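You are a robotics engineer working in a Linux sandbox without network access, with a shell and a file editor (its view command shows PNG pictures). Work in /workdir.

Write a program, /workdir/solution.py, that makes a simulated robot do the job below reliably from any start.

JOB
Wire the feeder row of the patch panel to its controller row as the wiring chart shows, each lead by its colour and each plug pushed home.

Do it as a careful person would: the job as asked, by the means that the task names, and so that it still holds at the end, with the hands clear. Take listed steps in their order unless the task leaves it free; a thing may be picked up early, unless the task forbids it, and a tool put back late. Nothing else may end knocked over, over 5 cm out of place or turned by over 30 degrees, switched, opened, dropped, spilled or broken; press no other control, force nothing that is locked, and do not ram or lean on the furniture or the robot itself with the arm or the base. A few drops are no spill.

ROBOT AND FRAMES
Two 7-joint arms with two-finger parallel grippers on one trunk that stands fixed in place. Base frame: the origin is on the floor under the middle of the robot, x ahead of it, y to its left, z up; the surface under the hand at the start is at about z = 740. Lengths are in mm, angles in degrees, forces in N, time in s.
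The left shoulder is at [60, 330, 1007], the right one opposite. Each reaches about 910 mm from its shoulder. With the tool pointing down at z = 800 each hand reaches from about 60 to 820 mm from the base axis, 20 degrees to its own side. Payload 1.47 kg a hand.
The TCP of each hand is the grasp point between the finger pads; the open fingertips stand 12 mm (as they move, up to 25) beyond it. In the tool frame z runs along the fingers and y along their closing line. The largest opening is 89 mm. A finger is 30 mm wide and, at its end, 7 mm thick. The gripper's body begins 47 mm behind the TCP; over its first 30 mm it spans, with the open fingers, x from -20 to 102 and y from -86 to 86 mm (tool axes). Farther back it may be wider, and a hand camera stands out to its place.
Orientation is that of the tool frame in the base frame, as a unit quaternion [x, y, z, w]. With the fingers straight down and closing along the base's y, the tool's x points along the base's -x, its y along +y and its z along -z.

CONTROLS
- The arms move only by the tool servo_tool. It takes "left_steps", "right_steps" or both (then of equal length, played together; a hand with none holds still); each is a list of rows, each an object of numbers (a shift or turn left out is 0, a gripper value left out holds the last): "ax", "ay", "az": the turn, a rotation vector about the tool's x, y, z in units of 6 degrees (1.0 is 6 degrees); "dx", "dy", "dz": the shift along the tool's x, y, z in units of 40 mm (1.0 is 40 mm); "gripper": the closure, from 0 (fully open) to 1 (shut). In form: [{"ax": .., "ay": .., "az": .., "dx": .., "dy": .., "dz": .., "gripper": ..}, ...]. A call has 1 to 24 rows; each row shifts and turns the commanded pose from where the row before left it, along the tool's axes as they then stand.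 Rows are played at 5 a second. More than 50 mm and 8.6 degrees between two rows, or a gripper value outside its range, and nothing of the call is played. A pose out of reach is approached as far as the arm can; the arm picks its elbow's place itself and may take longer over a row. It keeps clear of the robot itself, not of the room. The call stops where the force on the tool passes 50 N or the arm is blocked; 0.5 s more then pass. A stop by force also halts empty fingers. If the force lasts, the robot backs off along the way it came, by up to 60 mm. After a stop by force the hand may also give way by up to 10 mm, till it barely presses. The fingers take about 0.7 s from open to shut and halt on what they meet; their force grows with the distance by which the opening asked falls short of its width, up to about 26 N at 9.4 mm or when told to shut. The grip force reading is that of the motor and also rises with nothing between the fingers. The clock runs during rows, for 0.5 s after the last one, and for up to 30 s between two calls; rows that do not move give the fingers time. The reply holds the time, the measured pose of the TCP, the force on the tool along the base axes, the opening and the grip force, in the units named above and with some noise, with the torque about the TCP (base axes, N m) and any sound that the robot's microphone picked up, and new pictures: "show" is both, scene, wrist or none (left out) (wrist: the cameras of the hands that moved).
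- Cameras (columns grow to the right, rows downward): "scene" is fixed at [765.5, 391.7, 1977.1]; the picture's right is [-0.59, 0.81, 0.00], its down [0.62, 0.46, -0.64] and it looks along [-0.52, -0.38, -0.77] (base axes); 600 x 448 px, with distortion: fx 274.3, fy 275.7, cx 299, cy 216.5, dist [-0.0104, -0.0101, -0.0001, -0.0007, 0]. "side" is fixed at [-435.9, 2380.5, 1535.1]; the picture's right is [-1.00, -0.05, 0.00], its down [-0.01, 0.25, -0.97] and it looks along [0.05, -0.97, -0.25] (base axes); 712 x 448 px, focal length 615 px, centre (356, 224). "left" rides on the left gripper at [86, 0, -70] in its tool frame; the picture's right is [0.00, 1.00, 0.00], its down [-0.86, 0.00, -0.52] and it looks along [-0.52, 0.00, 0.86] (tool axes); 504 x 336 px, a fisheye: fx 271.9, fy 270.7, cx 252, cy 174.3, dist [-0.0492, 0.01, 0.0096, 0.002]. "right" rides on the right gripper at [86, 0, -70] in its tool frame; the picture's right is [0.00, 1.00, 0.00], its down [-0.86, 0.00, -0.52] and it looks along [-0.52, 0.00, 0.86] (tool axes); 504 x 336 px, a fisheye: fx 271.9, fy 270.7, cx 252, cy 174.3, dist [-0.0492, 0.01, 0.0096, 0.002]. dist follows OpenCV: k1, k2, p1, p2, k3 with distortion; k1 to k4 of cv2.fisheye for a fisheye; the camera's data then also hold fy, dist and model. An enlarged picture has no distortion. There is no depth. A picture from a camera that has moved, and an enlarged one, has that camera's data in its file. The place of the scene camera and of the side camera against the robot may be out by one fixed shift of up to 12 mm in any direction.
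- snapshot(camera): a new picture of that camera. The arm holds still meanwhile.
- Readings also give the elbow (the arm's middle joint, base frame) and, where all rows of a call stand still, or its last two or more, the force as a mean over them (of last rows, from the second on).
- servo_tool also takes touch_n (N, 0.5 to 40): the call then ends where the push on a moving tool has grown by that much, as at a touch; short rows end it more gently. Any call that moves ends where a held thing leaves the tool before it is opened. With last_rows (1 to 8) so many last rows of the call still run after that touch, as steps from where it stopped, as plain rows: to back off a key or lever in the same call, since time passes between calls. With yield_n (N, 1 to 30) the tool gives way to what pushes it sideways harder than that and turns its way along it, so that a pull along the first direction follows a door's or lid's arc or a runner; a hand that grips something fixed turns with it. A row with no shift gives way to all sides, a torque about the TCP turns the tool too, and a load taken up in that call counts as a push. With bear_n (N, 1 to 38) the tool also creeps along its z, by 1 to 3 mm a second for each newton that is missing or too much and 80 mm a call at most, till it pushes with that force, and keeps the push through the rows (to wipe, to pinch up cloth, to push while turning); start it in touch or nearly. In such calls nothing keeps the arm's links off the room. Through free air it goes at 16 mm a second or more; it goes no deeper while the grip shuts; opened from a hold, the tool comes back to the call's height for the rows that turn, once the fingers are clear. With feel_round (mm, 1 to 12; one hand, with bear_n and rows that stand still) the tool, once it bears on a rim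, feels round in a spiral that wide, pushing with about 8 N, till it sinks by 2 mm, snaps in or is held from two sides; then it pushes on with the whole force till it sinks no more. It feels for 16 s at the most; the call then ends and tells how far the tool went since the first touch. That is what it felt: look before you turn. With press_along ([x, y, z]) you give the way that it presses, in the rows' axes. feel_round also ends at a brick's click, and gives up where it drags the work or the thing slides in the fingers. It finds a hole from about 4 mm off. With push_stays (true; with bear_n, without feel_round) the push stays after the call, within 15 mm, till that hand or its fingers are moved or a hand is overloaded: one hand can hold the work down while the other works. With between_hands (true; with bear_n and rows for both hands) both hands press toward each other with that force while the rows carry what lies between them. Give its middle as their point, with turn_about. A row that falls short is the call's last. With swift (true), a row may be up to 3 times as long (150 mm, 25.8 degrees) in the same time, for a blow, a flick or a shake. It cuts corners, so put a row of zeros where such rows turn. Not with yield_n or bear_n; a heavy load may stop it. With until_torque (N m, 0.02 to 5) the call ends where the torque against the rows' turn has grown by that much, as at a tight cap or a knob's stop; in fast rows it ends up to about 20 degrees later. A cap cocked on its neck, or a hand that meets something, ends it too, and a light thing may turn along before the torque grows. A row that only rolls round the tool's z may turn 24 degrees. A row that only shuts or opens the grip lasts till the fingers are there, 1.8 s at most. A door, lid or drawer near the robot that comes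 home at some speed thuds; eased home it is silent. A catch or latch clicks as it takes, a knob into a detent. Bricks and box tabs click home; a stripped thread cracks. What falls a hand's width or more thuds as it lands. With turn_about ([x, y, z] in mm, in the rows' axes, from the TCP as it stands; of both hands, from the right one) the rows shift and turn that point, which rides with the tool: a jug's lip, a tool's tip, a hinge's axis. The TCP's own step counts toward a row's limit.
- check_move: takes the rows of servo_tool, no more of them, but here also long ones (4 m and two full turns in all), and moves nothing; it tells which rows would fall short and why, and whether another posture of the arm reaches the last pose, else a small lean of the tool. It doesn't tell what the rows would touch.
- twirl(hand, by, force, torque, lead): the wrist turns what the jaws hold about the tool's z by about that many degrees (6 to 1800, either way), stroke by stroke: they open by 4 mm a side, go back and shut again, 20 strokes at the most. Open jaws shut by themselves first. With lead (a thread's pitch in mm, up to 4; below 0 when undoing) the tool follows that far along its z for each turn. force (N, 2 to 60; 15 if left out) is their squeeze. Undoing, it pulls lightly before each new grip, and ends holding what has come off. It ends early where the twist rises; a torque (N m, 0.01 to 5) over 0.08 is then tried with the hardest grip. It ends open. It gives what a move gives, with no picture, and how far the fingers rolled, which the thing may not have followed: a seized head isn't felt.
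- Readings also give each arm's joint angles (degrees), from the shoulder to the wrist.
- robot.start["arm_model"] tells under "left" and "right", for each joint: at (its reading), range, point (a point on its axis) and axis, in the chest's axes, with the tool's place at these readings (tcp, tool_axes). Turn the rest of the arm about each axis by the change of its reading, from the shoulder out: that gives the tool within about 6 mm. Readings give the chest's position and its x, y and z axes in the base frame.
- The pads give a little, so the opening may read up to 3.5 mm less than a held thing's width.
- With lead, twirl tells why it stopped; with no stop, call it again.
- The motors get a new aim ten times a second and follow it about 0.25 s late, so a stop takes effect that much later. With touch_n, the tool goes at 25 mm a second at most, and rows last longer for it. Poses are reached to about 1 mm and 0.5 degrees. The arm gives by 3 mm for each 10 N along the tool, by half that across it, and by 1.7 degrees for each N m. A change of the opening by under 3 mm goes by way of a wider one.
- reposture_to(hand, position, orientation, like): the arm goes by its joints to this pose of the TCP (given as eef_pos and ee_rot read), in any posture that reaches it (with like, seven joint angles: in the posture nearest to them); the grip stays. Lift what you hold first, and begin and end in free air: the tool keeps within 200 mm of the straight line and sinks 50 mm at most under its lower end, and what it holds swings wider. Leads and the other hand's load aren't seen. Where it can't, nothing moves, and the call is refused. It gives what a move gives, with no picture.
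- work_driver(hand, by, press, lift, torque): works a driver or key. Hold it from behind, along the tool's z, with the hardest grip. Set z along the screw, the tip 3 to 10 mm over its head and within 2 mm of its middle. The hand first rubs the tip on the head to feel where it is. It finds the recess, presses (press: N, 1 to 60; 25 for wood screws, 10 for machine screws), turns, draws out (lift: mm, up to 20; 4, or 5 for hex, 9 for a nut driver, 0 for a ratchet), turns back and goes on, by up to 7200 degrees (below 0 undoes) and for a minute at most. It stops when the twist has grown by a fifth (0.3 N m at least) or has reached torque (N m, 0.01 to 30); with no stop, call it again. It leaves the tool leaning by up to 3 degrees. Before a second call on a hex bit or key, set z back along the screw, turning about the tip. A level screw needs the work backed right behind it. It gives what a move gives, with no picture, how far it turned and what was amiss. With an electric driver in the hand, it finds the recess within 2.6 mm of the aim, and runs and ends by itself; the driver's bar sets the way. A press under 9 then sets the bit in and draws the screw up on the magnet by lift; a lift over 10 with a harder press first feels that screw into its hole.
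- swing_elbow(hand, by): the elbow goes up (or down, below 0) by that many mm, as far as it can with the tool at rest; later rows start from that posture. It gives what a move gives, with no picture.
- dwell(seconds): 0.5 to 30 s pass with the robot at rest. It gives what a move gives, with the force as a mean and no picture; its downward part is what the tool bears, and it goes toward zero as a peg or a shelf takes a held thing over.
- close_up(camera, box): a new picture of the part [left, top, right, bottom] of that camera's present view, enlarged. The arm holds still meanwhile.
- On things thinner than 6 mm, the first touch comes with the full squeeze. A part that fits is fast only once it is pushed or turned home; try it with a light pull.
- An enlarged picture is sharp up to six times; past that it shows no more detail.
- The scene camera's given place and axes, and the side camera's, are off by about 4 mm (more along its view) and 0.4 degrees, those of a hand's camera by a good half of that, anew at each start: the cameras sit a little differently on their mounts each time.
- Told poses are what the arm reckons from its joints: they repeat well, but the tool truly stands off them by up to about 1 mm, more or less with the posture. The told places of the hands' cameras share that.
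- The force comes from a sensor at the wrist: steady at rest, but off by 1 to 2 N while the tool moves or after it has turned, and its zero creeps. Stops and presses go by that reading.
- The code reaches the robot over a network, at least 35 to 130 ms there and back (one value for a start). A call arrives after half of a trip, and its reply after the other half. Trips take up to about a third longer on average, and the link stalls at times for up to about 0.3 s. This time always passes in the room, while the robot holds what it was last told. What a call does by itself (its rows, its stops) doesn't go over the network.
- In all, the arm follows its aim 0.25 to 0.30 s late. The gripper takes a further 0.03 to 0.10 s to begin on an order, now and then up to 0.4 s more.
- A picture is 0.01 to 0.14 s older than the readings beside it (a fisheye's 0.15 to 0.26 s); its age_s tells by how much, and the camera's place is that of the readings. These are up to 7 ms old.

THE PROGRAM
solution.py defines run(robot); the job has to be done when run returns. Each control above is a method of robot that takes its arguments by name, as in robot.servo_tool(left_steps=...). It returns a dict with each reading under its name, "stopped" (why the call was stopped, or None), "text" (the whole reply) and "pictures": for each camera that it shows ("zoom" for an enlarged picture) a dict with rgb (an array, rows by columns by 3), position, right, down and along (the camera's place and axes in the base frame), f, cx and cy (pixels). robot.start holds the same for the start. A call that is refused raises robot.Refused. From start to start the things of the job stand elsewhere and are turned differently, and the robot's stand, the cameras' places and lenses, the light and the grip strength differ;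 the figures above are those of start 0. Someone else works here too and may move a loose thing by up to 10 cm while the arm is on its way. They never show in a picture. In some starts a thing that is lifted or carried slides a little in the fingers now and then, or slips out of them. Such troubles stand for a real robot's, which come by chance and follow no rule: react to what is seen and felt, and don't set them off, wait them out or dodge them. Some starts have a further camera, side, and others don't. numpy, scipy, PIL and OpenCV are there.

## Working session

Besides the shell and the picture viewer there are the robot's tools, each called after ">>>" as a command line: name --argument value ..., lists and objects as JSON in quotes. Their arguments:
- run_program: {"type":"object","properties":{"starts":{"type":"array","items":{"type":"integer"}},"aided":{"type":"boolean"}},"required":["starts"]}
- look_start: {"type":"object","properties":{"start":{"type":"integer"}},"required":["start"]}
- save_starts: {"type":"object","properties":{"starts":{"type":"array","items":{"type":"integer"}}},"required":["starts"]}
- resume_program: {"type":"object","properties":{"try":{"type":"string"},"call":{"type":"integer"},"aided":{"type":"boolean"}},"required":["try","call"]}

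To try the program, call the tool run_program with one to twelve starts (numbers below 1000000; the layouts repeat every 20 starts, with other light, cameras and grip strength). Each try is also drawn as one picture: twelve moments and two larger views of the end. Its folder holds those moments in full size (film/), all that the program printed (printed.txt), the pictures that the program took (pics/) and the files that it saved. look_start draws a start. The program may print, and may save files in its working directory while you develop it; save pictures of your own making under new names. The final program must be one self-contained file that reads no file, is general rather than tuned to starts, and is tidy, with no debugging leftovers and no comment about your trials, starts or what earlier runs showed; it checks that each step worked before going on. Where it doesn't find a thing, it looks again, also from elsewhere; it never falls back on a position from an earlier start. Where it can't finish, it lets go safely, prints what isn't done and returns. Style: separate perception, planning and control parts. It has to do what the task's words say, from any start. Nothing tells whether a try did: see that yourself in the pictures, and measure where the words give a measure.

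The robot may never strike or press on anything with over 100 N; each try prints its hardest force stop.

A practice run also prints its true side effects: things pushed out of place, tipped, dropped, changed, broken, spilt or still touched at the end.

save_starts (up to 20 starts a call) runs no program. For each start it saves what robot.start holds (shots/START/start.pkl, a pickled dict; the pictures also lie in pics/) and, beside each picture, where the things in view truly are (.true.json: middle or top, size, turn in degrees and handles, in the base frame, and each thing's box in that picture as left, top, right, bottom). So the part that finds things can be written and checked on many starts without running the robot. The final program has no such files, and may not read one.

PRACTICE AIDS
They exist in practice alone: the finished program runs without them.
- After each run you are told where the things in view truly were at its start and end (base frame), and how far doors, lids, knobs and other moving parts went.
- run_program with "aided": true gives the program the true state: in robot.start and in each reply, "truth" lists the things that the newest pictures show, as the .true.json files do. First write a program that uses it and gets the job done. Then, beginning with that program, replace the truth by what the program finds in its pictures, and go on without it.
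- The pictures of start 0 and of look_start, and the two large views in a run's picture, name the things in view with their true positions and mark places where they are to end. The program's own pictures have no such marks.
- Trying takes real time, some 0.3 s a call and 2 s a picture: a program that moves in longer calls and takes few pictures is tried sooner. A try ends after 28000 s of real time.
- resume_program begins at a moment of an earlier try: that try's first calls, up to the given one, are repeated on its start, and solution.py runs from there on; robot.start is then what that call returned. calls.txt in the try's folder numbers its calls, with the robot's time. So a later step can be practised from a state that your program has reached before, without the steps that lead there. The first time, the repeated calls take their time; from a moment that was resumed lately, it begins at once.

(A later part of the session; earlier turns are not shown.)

```bash
cd /workdir && cat src/d_colour.py src/e_plug.py src/e_sight.py
```

```text
# --------------------------------------------------------------------------------------
# Perception: colours
# --------------------------------------------------------------------------------------

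PANEL_GREY = 200.0
# Hue, the farthest it may be off, and the least saturation, with the panel's grey taken as neutral.
HUES = {"red": (3, 13, 0.50), "orange": (24, 12, 0.58), "yellow": (49, 14, 0.52),
        "green": (130, 30, 0.35), "blue": (223, 24, 0.28), "purple": (274, 26, 0.28)}
COLOURS = (*HUES, "white")


def ramp(values, zero, one):
    return np.clip((values - zero) / (one - zero), 0, 1)


def likeness(rgb, colour):
    """How much each pixel looks like a lead of this colour, or like the table, from 0 to 1."""
    hue, saturation, value = np.moveaxis(cv2.cvtColor(rgb, cv2.COLOR_RGB2HSV), -1, 0)
    if colour == "white":
        greenness = (rgb[..., 1] - rgb[..., ::2].mean(-1)) / (value + 1)
        return ramp(saturation, 0.25, 0.15) * ramp(greenness, 0.13, 0.07) * ramp(value, 60, 90)
    if colour == "table":
        return ramp(np.abs(hue - 135), 50, 35) * ramp(saturation, 0.08, 0.14) * ramp(saturation, 0.48, 0.38)
    middle, reach, least = HUES[colour]
    off = np.abs((hue - middle + 180) % 360 - 180)
    return ramp(off, reach, 0.65 * reach) * ramp(saturation * value / (value + 10), least - 0.07, least + 0.07) \
        * ramp(value, 15, 35)


def white_balance(views, panel):
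    """The gain for each channel that makes the panel's grey half neutral in these views."""
    between = (panel.sockets[CONTROLLER:, 1:] + panel.sockets[CONTROLLER:, :-1]) / 2
    return PANEL_GREY / np.median(np.concatenate([view.sample(view.project(between))[0] for view in views]), axis=0)


# --------------------------------------------------------------------------------------
# Perception: plugs
# --------------------------------------------------------------------------------------

# Profiles of a plug's parts: distance from the barrel's middle towards the pin, and radius.
BARREL_RADIUS = 7.0
BARREL_FACE = 14.5
PIN_TIP = 30.0
PROFILES = {"pin": ((BARREL_FACE, 2.0), (PIN_TIP - 0.8, 2.0), (PIN_TIP, 1.2)),
            "barrel": ((BARREL_FACE, 6.0), (13.5, BARREL_RADIUS), (-14.5, BARREL_RADIUS), (-16.0, 5.5)),
            "sleeve": ((-16.0, 4.0), (-24.0, 2.65)),
            "cable": ((-23.0, 3.5), (-40.0, 6.0))}
BODY = ("barrel", "sleeve")
ALL_PARTS = ("pin", *BODY)


class Plug(namedtuple("Plug", "middle axis")):
    """The middle of a plug's barrel, and the direction in which its pin points."""

    def at(self, distance):
        return self.middle + distance * self.axis

    @property
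    def tip(self):
        return self.at(PIN_TIP)

    @property
    def ends(self):
        return np.array([self.tip, self.at(-24)])

    @property
    def across(self):
        first = unit(np.cross(self.axis, np.eye(3)[np.abs(self.axis).argmin()]))
        return np.array([first, np.cross(self.axis, first)])

    def surface(self, part):
        angles = np.linspace(0, 2 * np.pi, 48, endpoint=False)
        circle = np.column_stack([np.cos(angles), np.sin(angles)]) @ self.across
        return np.concatenate([self.at(distance) + radius * circle for distance, radius in PROFILES[part]])

    def in_tool(self, pose):
        return Plug(pose.to_tool(self.middle), self.axis @ pose.axes)

    def in_base(self, pose):
        return Plug(pose.to_base(self.middle), pose.axes @ self.axis)


def find_barrels(plane, colour, least=0.5):
    """Plugs of this colour that lie about in the plane of a Map, as (score, Plug), the best first."""
    like = likeness(cv2.GaussianBlur(plane.rgb, (0, 0), 0.8), colour) * plane.seen
    cells = np.moveaxis(np.indices((45, 45)) - 22.0, 0, -1)
    angles = np.arange(0, 180, 7.5)
    scores = []
    for angle in angles:
        along, across = cells @ heading(angle)[:2], cells @ heading(angle + 90)[:2]
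        zones = [(np.abs(along) < 13) & (np.abs(across) < 5),
                 (np.abs(along) < 13) & (np.abs(np.abs(across) - 12) < 2),
                 (np.abs(np.abs(along) - 19.5) < 2) & (np.abs(np.abs(across) - 6.5) < 1.5)]
        kernel = sum(weight * zone / zone.sum() for weight, zone in zip((1.0, -1.0, -0.3), zones))
        scores.append(cv2.filter2D(like, -1, kernel.astype(np.float32)))
    best = np.max(scores, axis=0)
    found = []
    for cell in peaks(best, 17, least, 24):
        if any(np.linalg.norm(plane.place(cell) - plug.middle) < 12 for _, plug in found):
            continue
        direction = heading(angles[np.argmax([score[tuple(cell)] for score in scores])])[:2]
        tails = [cable_length(like, cell, sign * direction) for sign in (1, -1)]
        if tails[0] > tails[1]:
            direction = -direction
        found.append((best[tuple(cell)] * (0.5 + 0.5 * max(tails)), Plug(plane.place(cell), direction @ plane.axes)))
    return sorted(found, key=lambda item: -item[0])


def cable_length(like, cell, direction):
    """The share of a fan behind a barrel that has a cable across it, from 0 to 1."""
    fan = np.array([heading(azimuth(direction) + turn)[:2] for turn in range(-35, 36, 5)])
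    points = cell + 16 * direction + np.arange(2, 38, 2.0)[:, None, None] * fan
    return float(ramp(ndimage.map_coordinates(like, np.moveaxis(points, -1, 0), order=1).max(1), 0.05, 0.4).mean())


def outline(view, plug, parts, hidden=None):
    """Points on the outline of these parts as the view shows it, their outward normals and their parts.

    hidden tells which points the picture cannot show.
    """
    hulls = {}
    for part in PROFILES:
        points = plug.surface(part)
        pixels = view.project(points).astype(np.float32)
        corners = cv2.convexHull(pixels, returnPoints=False)[:, 0]
        hulls[part] = points[corners], pixels[corners]
    scale = view.focal[0] / np.linalg.norm(plug.middle - view.position)
    found = []
    for part in parts:
        points, pixels = (np.concatenate([loop, loop[:1]]) for loop in hulls[part])
        sides = np.diff(pixels, axis=0)
        run = np.concatenate([[0], np.cumsum(np.linalg.norm(sides, axis=1))])
        for position in np.interp(np.arange(0, run[-1], scale), run, np.arange(len(run))):
            k = int(position)
            pixel = pixels[k] + (position - k) * sides[k]
            if all(cv2.pointPolygonTest(hulls[other][1], pixel.tolist(), True) < -0.7 * scale
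                   for other in PROFILES if other != part):
                found.append((points[k] + (position - k) * (points[k + 1] - points[k]),
                              unit([sides[k, 1], -sides[k, 0]]), part))
    points, normals, owners = (np.array(column) for column in zip(*found))
    shown = np.ones(len(points), bool) if hidden is None else ~hidden(points)
    return points[shown], normals[shown], owners[shown]


def find_edges(view, like, points, normals, coloured, reach):
    """How far outward of each point the plug's edge lies, in mm, and whether there is one."""
    scale = view.focal[0] / np.linalg.norm(points - view.position, axis=1)
    offsets = np.arange(-reach - 1.5, reach + 1.51, 0.1)
    pixels = view.project(points)[:, None] + (normals * scale[:, None])[:, None] * offsets[:, None]
    blur = max(1.5, 8 / scale.mean())
    slope = np.linalg.norm(ndimage.gaussian_filter1d(view.sample(pixels), blur, axis=1, order=1), axis=-1)
    wide = blur + 4
    alike = view.sample(pixels, like)
    drop = -ndimage.gaussian_filter1d(alike, wide, axis=1, order=1) * wide * np.sqrt(2 * np.pi)
    drop[~coloured | (alike.min(1) > 0.5)] = np.exp(-0.5 * (offsets / reach) ** 2)
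    where, strength = crest((slope * ramp(drop, 0.15, 0.5))[:, 14:-14])
    return offsets[14] + 0.1 * where, (strength * blur > 3) & view.inside(pixels).all(1), scale


def shifts(direction, most, step):
    return np.arange(-most, most + step / 2, step)[:, None] * direction


def slide_onto_edges(view, plug, first, second, hidden=None):
    """The plug, moved by one shift out of each of two sets so that its outline lies on the most edges."""
    moves = (first[:, None] + second).reshape(-1, 3)
    points, normals, _ = outline(view, plug, ALL_PARTS, hidden)
    pixels = view.project(points + moves[:, None])
    smooth = np.log(cv2.GaussianBlur(view.rgb, (0, 0), 1.5) + 20)
    step = view.sample(pixels + 2 * normals, smooth) - view.sample(pixels - 2 * normals, smooth)
    scores = np.minimum(np.linalg.norm(step, axis=-1) / 0.3, 1).mean(1)
    return Plug(plug.middle + moves[scores.argmax()], plug.axis)


def fit_plug(view, colour, guess, spread, tilt, parts=BODY, reaches=(7, 4, 2, 1, 1), hidden=None):
    """Fits a plug's outline to the picture. Returns the plug and the share of its outline that was found.

    spread (mm) and tilt (rad) tell how far the guess may be off, as matrices whose rows are independent
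    errors. With no colour given, any edge counts.
    """
    like = likeness(cv2.GaussianBlur(view.rgb, (0, 0), 1.0), colour) if colour else np.ones_like(view.rgb[..., 0])
    spread, tilt = np.asarray(spread, float), np.asarray(tilt, float)
    errors = np.zeros(len(spread) + len(tilt))
    plug, support = guess, 0.0
    for reach in reaches:
        points, normals, owners = outline(view, plug, parts, hidden)
        offsets, found, scale = find_edges(view, like, points, normals, owners != "pin", reach)
        if found.sum() < 10:
            return guess, 0.0
        moves = [*spread, *(np.cross(turn, points - plug.middle) for turn in tilt)]
        slopes = np.column_stack([((view.project(points + 1e-3 * move) - view.project(points)) * normals).sum(1)
                                  for move in moves]) * 1e3 / scale[:, None]
        change = np.zeros_like(errors)
        for tolerance in reach * np.array([1.0, 0.5, 0.25, 0.15, 0.15]):
            weights = found / (1 + ((offsets - slopes @ change) / tolerance) ** 2) ** 2 / (2 * tolerance) ** 2
            change = np.linalg.solve(slopes.T * weights @ slopes + np.eye(len(errors)),
                                     slopes.T @ (weights * offsets) - errors)
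        errors += change
        plug = Plug(guess.middle + errors[:len(spread)] @ spread,
                    Rotation.from_rotvec(errors[len(spread):] @ tilt).apply(guess.axis))
        support = np.mean(found & (np.abs(offsets - slopes @ change) < np.maximum(0.35, 0.7 / scale)))
    return plug, float(support)


def find_lying(view, colour, panel, chart):
    """The plugs of this colour that lie on the table or the panel, as (score, Plug)."""
    found = []
    for height, half in ((panel.table, (300, 520)), (panel.top, PANEL_HALF)):
        on_table = height < panel.top
        plane = Map(view, panel.place((100 * on_table, 0, height - panel.top + BARREL_RADIUS)), half)
        ground = ring_mean(likeness(plane.rgb, "table"), 12, 28)
        for score, plug in find_barrels(plane, colour):
            cell = tuple(np.round(plug.middle - plane.origin)[:2].astype(int))
            if on_table and (panel.distance(plug.middle) < 0 or chart.clearance(plug.middle) < 0 or ground[cell] < 0.25):
                continue
            if score > 0.55:
                found.append((score, plug))
    return found


def clutter(view, plug, colour):
    """How much of other things lies across a plug, or where the fingers come down beside it."""
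    across = unit(np.cross(UP, plug.axis))
    plane = Map(view, plug.middle, (17, 20), 1.0, (plug.axis, across))
    along, aside = np.abs(np.indices(plane.seen.shape) - np.array([17, 20])[:, None, None])
    others = np.max([likeness(plane.rgb, other) for other in COLOURS if other != colour], axis=0)
    beside = np.maximum(others, likeness(plane.rgb, colour))[aside > 10].mean()
    return beside + 3 * others[(aside < 7) & (along < 14)].mean()


def refine_lying(view, colour, plug, level):
    """A closer fit of a plug that lies on this level, whichever way it points, with the share of its outline found.

    A cable that is draped over something can hold its plug tipped up on the pin.
    """
    ahead, ray = unit(plug.axis * [1, 1, 0]), unit(plug.middle - view.position)
    across = np.cross(UP, ahead)
    best = plug, 0.0
    for tip, depth_spread, tip_spread in ((0, 1.5, 0.08), (15, 5.0, 0.15), (35, 5.0, 0.15), (55, 5.0, 0.15)):
        sine, cosine = np.sin(np.radians(tip)), np.cos(np.radians(tip))
        middle = view.on_level(view.project(plug.middle), level + max(BARREL_RADIUS, PIN_TIP * sine + 2))
        errors = [8 * ahead, 8 * across, depth_spread * ray], [0.3 * UP, tip_spread * across]
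        fits = []
        for sign in (1, -1):
            rough, _ = fit_plug(view, colour, Plug(middle, sign * cosine * ahead - sine * UP), *errors, reaches=(5, 3))
            rough = slide_onto_edges(view, rough, shifts(ahead, 14, 0.4), shifts(across, 0.6, 0.3))
            fits.append(fit_plug(view, colour, rough, *errors, reaches=(3, 2, 1)))
        fit = max(fits, key=lambda fit: fit[1])
        if fit[1] > best[1] + 0.08:
            best = fit
        if best[1] > 0.9:
            break
    return best


def find_hanging(view, colour, expected):
    """The plug that hangs about the expected place, upright or aslant, or None."""
    ahead = unit(expected - view.position)
    aside = unit(np.cross(ahead, UP))
    down = np.cross(ahead, aside)
    plane = Map(view, expected, (90, 90), 1.0, (aside, -down))
    fits = []
    for _, candidate in find_barrels(plane, colour, 0.35)[:4]:
        sideways, downward = candidate.axis @ aside, candidate.axis @ down
        aslant = unit(np.sign(downward) * sideways * aside + abs(downward) / down[2] * UP)
        for axis in [-UP] + [aslant] * int(abs(aslant[2]) < 0.97):
            plug, support = refine_hanging(view, colour, Plug(candidate.middle, axis), 30.0, (7, 7, 4, 2, 1, 1))
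            if support > 0.55 and plug.axis[2] < -0.45 and np.linalg.norm(plug.middle - expected) < 100:
                fits.append((support, plug))
    return max(fits, key=lambda fit: fit[0])[1] if fits else None


def refine_hanging(view, colour, plug, spread=10.0, reaches=(7, 4, 2, 1)):
    plug, _ = fit_plug(view, colour, plug, spread * np.eye(3), 0.2 * plug.across, reaches=reaches)
    return fit_plug(view, colour, plug, 3 * np.eye(3), 0.1 * plug.across, ALL_PARTS, (1.5, 1))


def behind_fingers(pose):
    """A test of which points on a held plug the fingers hide from the hand's camera."""
    def hidden(points):
        local = pose.to_tool(points)
        return (local[:, 2] < FINGER_END) & (np.abs(local[:, 1]) > BARREL_RADIUS - 1.5)
    return hidden


def refine_held(view, grip, pose):
    """Where a plug, given in the tool's frame, now sits between the pads, and the share of its outline found."""
    x, y, z = pose.axes.T
    plug, hidden = grip.in_base(pose), behind_fingers(pose)
    plug = slide_onto_edges(view, plug, shifts(y, 3, 0.3), shifts(plug.axis, 9, 0.3), hidden)
    plug = slide_onto_edges(view, plug, shifts(unit(plug.middle - view.position), 8, 0.7), shifts(plug.axis, 3, 0.2), hidden)
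    plug, support = fit_plug(view, None, plug, [3 * x, 0.7 * y, 3 * z], [0.1 * y, 0.02 * x], ALL_PARTS,
                             (1.2, 0.8, 0.6, 0.6), hidden)
    return plug.in_tool(pose), support


def gap_under(view, hole, pose):
    """How far the barrel of a plug that is held in this hole stands off the panel."""
    y = pose.axes[:, 1]
    fits = [fit_plug(view, None, Plug(hole + (BARREL_FACE + gap) * UP, -UP), [0.7 * y, 2 * UP], [0.01 * y], BODY,
                     (2, 1.2, 0.8, 0.6), behind_fingers(pose)) for gap in (0, 2, 4)]
    plug, _ = max(fits, key=lambda fit: fit[1])
    return plug.at(BARREL_FACE)[2] - hole[2]


def missing_plugs(view, panel, chart):
    """The colour and the row of each plug that the picture does not show in its socket."""
    foot = np.moveaxis(np.mgrid[-3:4, -3:4, 2:7], 0, -1).reshape(1, -1, 3)
    dbg('final', {(colour, row): round(float(likeness(view.sample(view.project(panel.sockets[row, column] + foot)), colour).mean()), 2) for colour, columns in chart.wiring.items() for row, column in enumerate(columns)})
    return {(colour, row) for colour, columns in chart.wiring.items() for row, column in enumerate(columns)
            if likeness(view.sample(view.project(panel.sockets[row, column] + foot)), colour).mean() < 0.4}


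def locate_socket(view, socket):
    """The socket's middle as this picture places it, or its known place if something covers it."""
    disc = fit_socket(view, socket)
    if disc is None:
        return socket
    ray = unit(disc[0] - view.position)
    return view.position + ray * (ray @ (socket - view.position))


# --------------------------------------------------------------------------------------
# Perception: the chart
# --------------------------------------------------------------------------------------

CHART_LEAN = 35.0


class Chart(namedtuple("Chart", "wiring foot")):
    """The feeder and controller column of each colour, and the two ends of the chart's foot, left first."""

    def clearance(self, points):
        """How far in front of the chart's foot the points are."""
        return (np.asarray(points) - self.foot[0]) @ np.cross(unit(self.foot[1] - self.foot[0]), UP)


def chart_plane(view, middle, rightward):
    """The picture redrawn on a leaning sheet whose foot has this middle; rows run down the sheet."""
    upward = np.cos(np.radians(CHART_LEAN)) * UP + np.sin(np.radians(CHART_LEAN)) * np.cross(UP, rightward)
    return Map(view, middle + 120 * upward, (230, 330), 1.0, (-upward, rightward))


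def find_foot(view, panel):
    """The left and the right end of the foot of the sheet behind the panel, or None."""
    plane = chart_plane(view, panel.place((300, 0, -PANEL_HEIGHT)), -panel.axes[1])
    smooth = cv2.GaussianBlur(plane.rgb, (0, 0), 1.0)
    darkest, middle = smooth.min(-1), np.s_[130:330, 200:460]
    paper = plane.seen & (darkest > 0.5 * np.percentile(darkest[middle], 70)) & (darkest > 0.72 * smooth.max(-1)) \
        & (likeness(smooth, "table") < 0.5)
    paper = ndimage.binary_closing(ndimage.binary_opening(paper, iterations=2), np.ones((5, 5)))
    labels, count = ndimage.label(ndimage.binary_opening(paper, np.ones((15, 15))))
    if count == 0:
        return None
    cells = np.argwhere(labels == 1 + np.argmax(np.bincount(labels[middle].ravel(), minlength=count + 1)[1:]))
    cells = cells[cells[:, 0] > cells[:, 0].max() - 70]
    corners = cells[[np.argmax(cells @ way) for way in ((1, -1), (1, 1))]]
    foot = view.on_level(view.project(plane.place(corners)), panel.table)
    return foot if np.linalg.norm(foot[1] - foot[0]) > 250 else None


def read_chart(view, panel):
    """The chart, or None if it does not read as one lead to each socket.

    Its lower row of dots is the feeder's. The white line joins the two dots that no other colour takes.
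    """
    foot = find_foot(view, panel)
    if foot is None:
        return None
    half = int(np.linalg.norm(foot[1] - foot[0]) / 2) - 10
    sheet = chart_plane(view, foot.mean(0), unit(foot[1] - foot[0])).rgb[80:335, max(330 - half, 0):331 + half]
    ends = {}
    for colour in HUES:
        cells = np.argwhere(ring_mean(likeness(sheet, colour), 0, 5) > 0.75)
        if len(cells) < 50:
            return None
        ends[colour] = [cells[np.abs(cells[:, 0] - end) < 5].mean(0) for end in (cells[:, 0].max(), cells[:, 0].min())]
    dots = np.array(list(ends.values()))
    pitch = np.median(np.diff(np.sort(dots[..., 1], axis=0), axis=0), axis=0)
    exact = (dots[..., 1] - sheet.shape[1] / 2) / pitch + (COLUMNS - 1) / 2
    columns = np.round(exact).astype(int)
    spare = [set(range(COLUMNS)) - set(row) for row in columns.T]
    dbg('chart', np.abs(exact - columns).max().round(2), np.ptp(dots[..., 0], axis=0), dots[..., 0].mean(0), half)
    if np.abs(exact - columns).max() > 0.35 or np.ptp(dots[..., 0], axis=0).max() > 20 \
            or any(len(free) != 1 for free in spare):
        return None
    wiring = {colour: tuple(map(int, pair)) for colour, pair in zip(ends, columns)}
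    wiring["white"] = tuple(free.pop() for free in spare)
    return Chart(wiring, foot)
```

```bash
cd /workdir && cat src/f_plan.py src/g_control.py
```

```text
# --------------------------------------------------------------------------------------
# Planning
# --------------------------------------------------------------------------------------

# A plug goes in upright between fingers that lean, so that its cable passes the gripper's body.
LEAN = 35.0
LEAN_LIMITS = (22.0, 43.0)
GOOD_GRIP = Plug(np.array([4.0, 0.0, 22.1]), np.array([np.sin(np.radians(LEAN)), 0.0, np.cos(np.radians(LEAN))]))
PICK_OPENING = 20.0
PARKING = {hand: Pose(np.array([380.0, SIDE[hand] * 340, 1050.0]), 0.0) for hand in HANDS}

Pick = namedtuple("Pick", "cost hand facing plug")


def lean_of(grip):
    """The angle from the fingers to a held plug's pin, positive towards the camera."""
    return float(np.degrees(np.arctan2(grip.axis[0], grip.axis[2])))


def facing_of(grip):
    return 1.0 if grip.axis[0] >= 0 else -1.0


def can_go_home(grip):
    """Whether a plug held so can be pushed home with the fingers and the camera clear of the panel."""
    corner = np.array([FINGER_HALF_WIDTH, 0.0, FINGER_END])
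    proud = BARREL_FACE - (corner - grip.middle) @ grip.axis
    return LEAN_LIMITS[0] <= lean_of(grip) <= LEAN_LIMITS[1] and proud >= 2 and grip.middle[2] < FINGER_END + 4


def upright(grip, tip, yaw):
    """The pose that holds a plug upright with its tip at a given place."""
    return Pose.placing(grip.tip, tip, yaw, -float(np.clip(lean_of(grip), *LEAN_LIMITS)))


def round_plug(plug, yaw, follow=1.0):
    """The pose that takes a good grip on a plug whose pin points more or less down.

    The pads right a small sideways slant by themselves; the hand follows this share of the rest.
    """
    tilt = np.degrees(np.arcsin(plug.axis @ heading(yaw)))
    slant = np.degrees(np.arctan2(plug.axis @ heading(yaw + 90), -plug.axis[2]))
    roll = Rotation.from_rotvec(follow * (slant - np.clip(slant, -12, 12)) * heading(yaw), degrees=True)
    axes = roll.as_matrix() @ attitude(yaw, np.clip(tilt, -12, 15) - LEAN)
    return Pose.with_axes(plug.middle - axes @ GOOD_GRIP.middle, axes, yaw)


def rocking(pose, pivot):
    """Poses that rock the hand once round a point, and end in the given pose."""
    return [Pose.placing(pose.to_tool(pivot), pivot, pose.yaw, pose.pitch + pitch, pose.roll + roll)
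            for pitch, roll in ((1.5, 0), (3, 0), (2, 1.5), (0, 2), (-2, 1.5), (-3, 0), (-2, -1.5), (0, -2), (0, 0))]


def viewpoint(point, distance, yaw=0.0, pitch=0.0):
    """The pose whose camera sees a point from this far, clear of the fingers."""
    return Pose.placing(CAMERA_IN_TOOL + distance * unit([-0.3, 0, 0.95]), point, yaw, pitch)


class Plan:
    """Which hand does what, and where.

    A lead is lifted by one plug and hung at a station behind the panel. The other hand takes the hanging
    plug, and then the first plug is let hang and taken anew, so that both can be plugged in.
    """

    def __init__(self, panel, chart, shoulders):
        self.panel, self.chart, self.shoulders = panel, chart, shoulders
        feeder_hand = "right" if panel.middle[1] > 0 else "left"
        self.hands = feeder_hand, OTHER[feeder_hand]
        # At the feeder row the camera stands low over the next sockets, so those have to be empty still.
        self.order = sorted(chart.wiring, key=lambda colour: -SIDE[feeder_hand] * chart.wiring[colour][FEEDER])
        self.station = np.array([panel.middle[0] + PANEL_HALF[0] + 90, 0.0, panel.table + 85])

    def socket(self, colour, row):
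        return self.panel.sockets[row, self.chart.wiring[colour][row]]

    def yaw(self, row):
        return self.panel.yaw + SIDE[self.hands[row]] * (90 if row == FEEDER else 30)

    def spare_reach(self, hand, pose):
        wrist = pose.to_base((0, 0, -247)) - self.shoulders[hand]
        return 648 - np.hypot(np.hypot(*wrist[:2]) - 76, wrist[2])

    def within_reach(self, hand, pose):
        inward = unit((self.shoulders[hand] - pose.position) * [1, 1, 0])
        nearer = [pose.shifted(by * inward) for by in range(0, 300, 10)]
        return next((each for each in nearer if self.spare_reach(hand, each) > 25), pose)

    # Lying leads

    def overviews(self, round_number):
        """Poses of both hands from which the table is searched; each round has other ones."""
        ahead, aside = ((160, 170), (40, 270), (200, 300))[round_number % 3]
        return [{hand: self.within_reach(hand, Pose.placing(
            CAMERA_IN_TOOL, self.panel.place((ahead, SIDE[hand] * aside, 310)), 0, pitch)) for hand in HANDS}
            for pitch in (5, 38)]

    def over_plug(self, hand, facing, plug):
        """The pose that closes on a lying plug, with the fingertips just above any cable beside it.

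        The fingers lean outward at the end of the arm's reach, and inward close to the shoulder.
        """
        fingertips = (*plug.middle[:2], max(self.panel.level_under(plug.middle) + 4.5, plug.middle[2] - 5))
        outward = plug.middle - self.shoulders[hand]
        yaw = unwrap(azimuth(facing * plug.axis), azimuth(outward))
        far = self.spare_reach(hand, Pose.placing((0, 0, FINGER_END), fingertips, yaw).shifted(90 * UP)) < 15
        lean = 9.0 if far else -13 * ramp(np.hypot(*outward[:2]), 255, 205)
        return Pose.placing((0, 0, FINGER_END), fingertips, yaw, *(lean * heading(azimuth(outward) - yaw)[:2]))

    def picks(self, plug, mess, partner):
        """The ways to pick up a lying plug that has this much clutter round it; partner is the lead's other plug.

        A lead keeps its curve. If it curves to the hand's inner side, its arch ends up leaning over
        the part of the panel that is wired already; otherwise it sags over the free sockets.
        """
        curve = np.sign(np.cross(plug.axis, partner.middle - plug.middle)[2])
        ways = []
        for hand in HANDS:
            for facing in (1.0, -1.0):
                pose = self.over_plug(hand, facing, plug)
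                spare = self.spare_reach(hand, pose.shifted(90 * UP))
                twist = abs(pose.yaw - azimuth(plug.middle - self.shoulders[hand]))
                camera = pose.position + 115 * heading(pose.yaw)
                if spare < 5 or twist > 160 or self.chart.clearance(camera) < -50:
                    continue
                cost = 2 * mess + 0.4 * curve * SIDE[hand] + 0.1 * (facing < 0) \
                    + 0.3 * ramp(spare, 60, 5) + 0.2 * ramp(twist, 120, 160) \
                    + max(0.0, -SIDE[hand] * plug.middle[1]) / 300 + 0.3 * ramp(self.panel.distance(camera), 30, 0)
                if self.panel.distance(plug.middle) > 0:
                    corners = [(x, y, 0) for x in (-15, 15) for y in (-22, 22)]
                    gap = self.panel.distance(pose.to_base(corners)).min()
                    cost += 0.2 * ramp(gap, 30, 4) + 3 * ramp(gap, 4, -2)
                ways.append(Pick(cost, hand, facing, plug))
        return ways

    # The station

    def at_station(self, hand, facing, aside, height, lean, turn=0.0):
        """A pose on the hand's own side of the station, leaning away from the other hand.

        turn swings it round the station, towards where the wrist has the most room.
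        """
        yaw = facing * SIDE[hand] * (90 - turn)
        position = self.station + facing * aside * heading(yaw) + height * UP
        poses = [Pose(position, yaw, -facing * lean + tip * heading(yaw)[0], -tip * heading(yaw)[1])
                 for tip in (0, 8, 16, 24)]
        return next((pose for pose in poses if self.spare_reach(hand, pose) > 35), poses[-1])

    def hanger(self, hand, grip, turn=0.0):
        """The pose from which the lead's other plug hangs at the station."""
        return self.at_station(hand, facing_of(grip), 55, 232 + 36 * ramp(abs(lean_of(grip)), 43, 80), 0, turn)

    def way_to_station(self, hand, pose, goal):
        """The poses that lift a lead and carry it to a goal at the station, round the panel."""
        high = self.within_reach(hand, pose.shifted((goal.position[2] + 20 - pose.position[2]) * UP))
        path = [pose.shifted(90 * UP)] * int(high.position[2] - pose.position[2] > 120) + [high]
        ahead, aside, height = self.panel.local(high.position)
        if ahead < PANEL_HALF[0] + 60 and abs(aside) > PANEL_HALF[1]:
            corner = self.panel.place((PANEL_HALF[0] + 90, np.sign(aside) * max(abs(aside), 250), height))
            path.append(self.within_reach(hand, high._replace(position=corner)))
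        return path + [goal]

    def watching(self, hand, point):
        """The pose from which a hand watches a hanging plug."""
        return Pose.placing(CAMERA_IN_TOOL, point + [0, SIDE[hand] * 180, 126], SIDE[hand] * 90, -LEAN)

    def catching(self, hand, plug):
        """The pose that closes on a hanging plug."""
        poses = [round_plug(plug, SIDE[hand] * 90, follow) for follow in (1.0, 0.7, 0.4, 0.0)]
        return next((pose for pose in poses if self.spare_reach(hand, pose) > 15), poses[-1])

    # The panel

    def waiting(self, colour, grip, height):
        """The pose that holds the controller plug behind the panel, near its lead's feeder socket."""
        side = SIDE[self.hands[CONTROLLER]]
        place = self.socket(colour, FEEDER) + np.array([130, side * 70, height]) @ self.panel.axes
        return upright(grip, place, side * 60)

    def over_socket(self, colour, row, grip, offset):
        """The pose that holds a plug with its tip at this offset from its socket."""
        return upright(grip, self.socket(colour, row) + offset, self.yaw(row))

    def way_to_panel(self, colour, grips):
        """The poses that bring the feeder plug over its socket, while the other plug waits behind it."""
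        first, second = self.hands
        paths = {hand: [upright(grips[hand], self.station + [0, SIDE[hand] * 80, 95], SIDE[hand] * 90)]
                 for hand in HANDS}
        paths[first] += [self.over_socket(colour, FEEDER, grips[first], height * UP) for height in (140, 60)]
        paths[second] += [self.waiting(colour, grips[second], height) for height in (140, 100)]
        return paths

    def sweep(self, row, attempt):
        """The way of the pin's tip down to a socket, as offsets from it, that brushes other cables off the socket.

        A slack cable is cleared by a circle. One that springs back is held off by coming in low from one side.
        """
        free, outward = heading(self.yaw(row)), (1 if row == CONTROLLER else -1) * self.panel.axes[0]
        if attempt % 5 == 0:
            circle = [12 * heading(self.yaw(row) + turn) + 3.5 * UP for turn in range(0, 361, 60)]
            return [60 * UP, 3.5 * UP, *circle, 5.5 * UP]
        start = 35 * (free, outward, free, -outward)[attempt % 5 - 1]
        return [start + 60 * UP, start + 2.5 * UP, 2.5 * UP]


# --------------------------------------------------------------------------------------
# Control
# --------------------------------------------------------------------------------------

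class Rig:
    """The robot's arms and hand cameras."""

    def __init__(self, robot):
        self.robot = robot
        self.state = robot.start
        self.sounds = []
        self.lenses = {hand: Lens() for hand in HANDS}
        chest = np.array(robot.start["chest position"], float)
        self.shoulders = {hand: chest + robot.start["arm_model"][hand]["point"][0] for hand in HANDS}
        self.yaws = {hand: 0.0 for hand in HANDS}
        self.first_poses = {hand: self.pose(hand) for hand in HANDS}

    # Readings

    def _note(self, reply):
        self.state = {**self.state, **reply}
        self.sounds += [line for line in reply["text"].splitlines() if line.startswith("heard")]
        return reply

    def heard(self, word, since):
        return any(word in line for line in self.sounds[since:])

    def pose(self, hand):
        axes = Rotation.from_quat(self.state[hand + "_ee_rot"]).as_matrix()
        return Pose.with_axes(self.state[hand + "_eef_pos"], axes, self.yaws[hand])

    def is_at(self, hand, goal):
        pose = self.pose(hand)
        return np.linalg.norm(pose.position - goal.position) < 12 and np.abs(np.subtract(pose[1:], goal[1:])).max() < 6

    def force(self, hand):
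        return np.array(self.state[hand + "_wrist_force"], float)

    def opening(self, hand):
        return self.state[hand + "_opening"]

    def holds_plug(self, hand):
        return 10 < self.opening(hand) < 17

    def look(self, hand):
        return View(self._note(self.robot.snapshot(camera=hand))["pictures"][hand], self.lenses[hand])

    def look_at(self, hand, points, margin=14):
        """An enlarged picture of these points."""
        first, then, now = self.robot.start["pictures"][hand], self.first_poses[hand], self.pose(hand)
        moved = {key: now.axes @ then.axes.T @ first[key] for key in ("right", "down", "along")}
        moved["position"] = now.to_base(then.to_tool(first["position"]))
        box = View({**first, **moved}, self.lenses[hand]).box_round(points, margin)
        return View(self._note(self.robot.close_up(camera=hand, box=box))["pictures"]["zoom"], self.lenses[hand])

    # Motion

    def play(self, rows, **options):
        steps = {hand + "_steps": hand_rows for hand, hand_rows in rows.items()}
        return self._note(self.robot.servo_tool(**steps, **options))

    def wait(self, seconds):
        self._note(self.robot.dwell(seconds=seconds))

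    def grip(self, hand, opening):
        self.play({hand: [{"gripper": 1 - opening / FULL_OPENING}]})

    @staticmethod
    def _row(start, end):
        shift = start.to_tool(end.position) / 40
        turn = Rotation.from_matrix(start.axes.T @ end.axes).as_rotvec(degrees=True) / 6
        return dict(zip(("dx", "dy", "dz", "ax", "ay", "az"), map(float, (*shift, *turn))))

    def move(self, paths, step=35.0, openings=None, settle=False, **options):
        """Takes each hand through its poses, the hands in step. Returns why it stopped, or None."""
        paths = {hand: [path] if isinstance(path, Pose) else list(path) for hand, path in paths.items()}
        tracks = {hand: [self.pose(hand)] for hand in paths}
        for goals in zip(*paths.values()):
            legs = [(tracks[hand], tracks[hand][-1], goal) for hand, goal in zip(paths, goals)]
            count = int(np.ceil(max(max(np.linalg.norm(b.position - a.position) / step,
                                        np.linalg.norm(np.subtract(b[1:], a[1:])) / 6.5, 1e-3)
                                    for _, a, b in legs)))
            for track, a, b in legs:
                track += [a.towards(b, (k + 1) / count) for k in range(count)]
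        for track in tracks.values():
            track += track[-1:] * (2 if settle else 0)
        for first in range(0, len(next(iter(tracks.values()))) - 1, 24):
            parts = {hand: track[first:first + 25] for hand, track in tracks.items()}
            rows = {hand: [self._row(a, b) for a, b in zip(part, part[1:])] for hand, part in parts.items()}
            for hand, opening in (openings or {}).items():
                rows[hand][0]["gripper"] = 1 - opening / FULL_OPENING
            stopped = self.play(rows, **options)["stopped"]
            for hand, part in parts.items():
                self.yaws[hand] = part[len(part) // 2 if stopped else -1].yaw
                self.yaws[hand] = self.pose(hand).yaw
            if stopped:
                return stopped
        return None

    def go(self, paths, **options):
        """Like move, but the hands have to arrive."""
        stopped = self.move(paths, **options)
        if stopped:
            raise Trouble(f"a move was stopped: {stopped}")
        for hand, path in paths.items():
            if not self.is_at(hand, path if isinstance(path, Pose) else path[-1]):
                raise Trouble(f"the {hand} arm fell short")

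    def feel_for_hole(self, hand):
        down = [float(v) for v in -UP @ self.pose(hand).axes]
        self.play({hand: [{"dz": 0.0}] * 3}, bear_n=14, feel_round=4, press_along=down)

    def shove_aside(self, hand):
        """Opens the fingers while they bear lightly on something, which rolls it outward."""
        openings = self.opening(hand) + np.arange(4, 25, 4)
        self.play({hand: [{"gripper": float(1 - opening / FULL_OPENING)} for opening in openings]}, bear_n=3)

    def straighten(self, hand, pose):
        """Goes to a pose in free air by the joints, into a posture with the elbow up. Tells whether it could."""
        towards = azimuth(pose.position - self.shoulders[hand])
        like = [-SIDE[hand] * towards, 0, 0, 110, 0, 80, SIDE[hand] * (pose.yaw - towards)]
        try:
            self._note(self.robot.reposture_to(
                hand=hand, position=[float(v) for v in pose.position], like=[float(v) for v in like],
                orientation=[float(v) for v in Rotation.from_matrix(pose.axes).as_quat()]))
        except self.robot.Refused:
            return False
        self.yaws[hand] = pose.yaw
        return True
```

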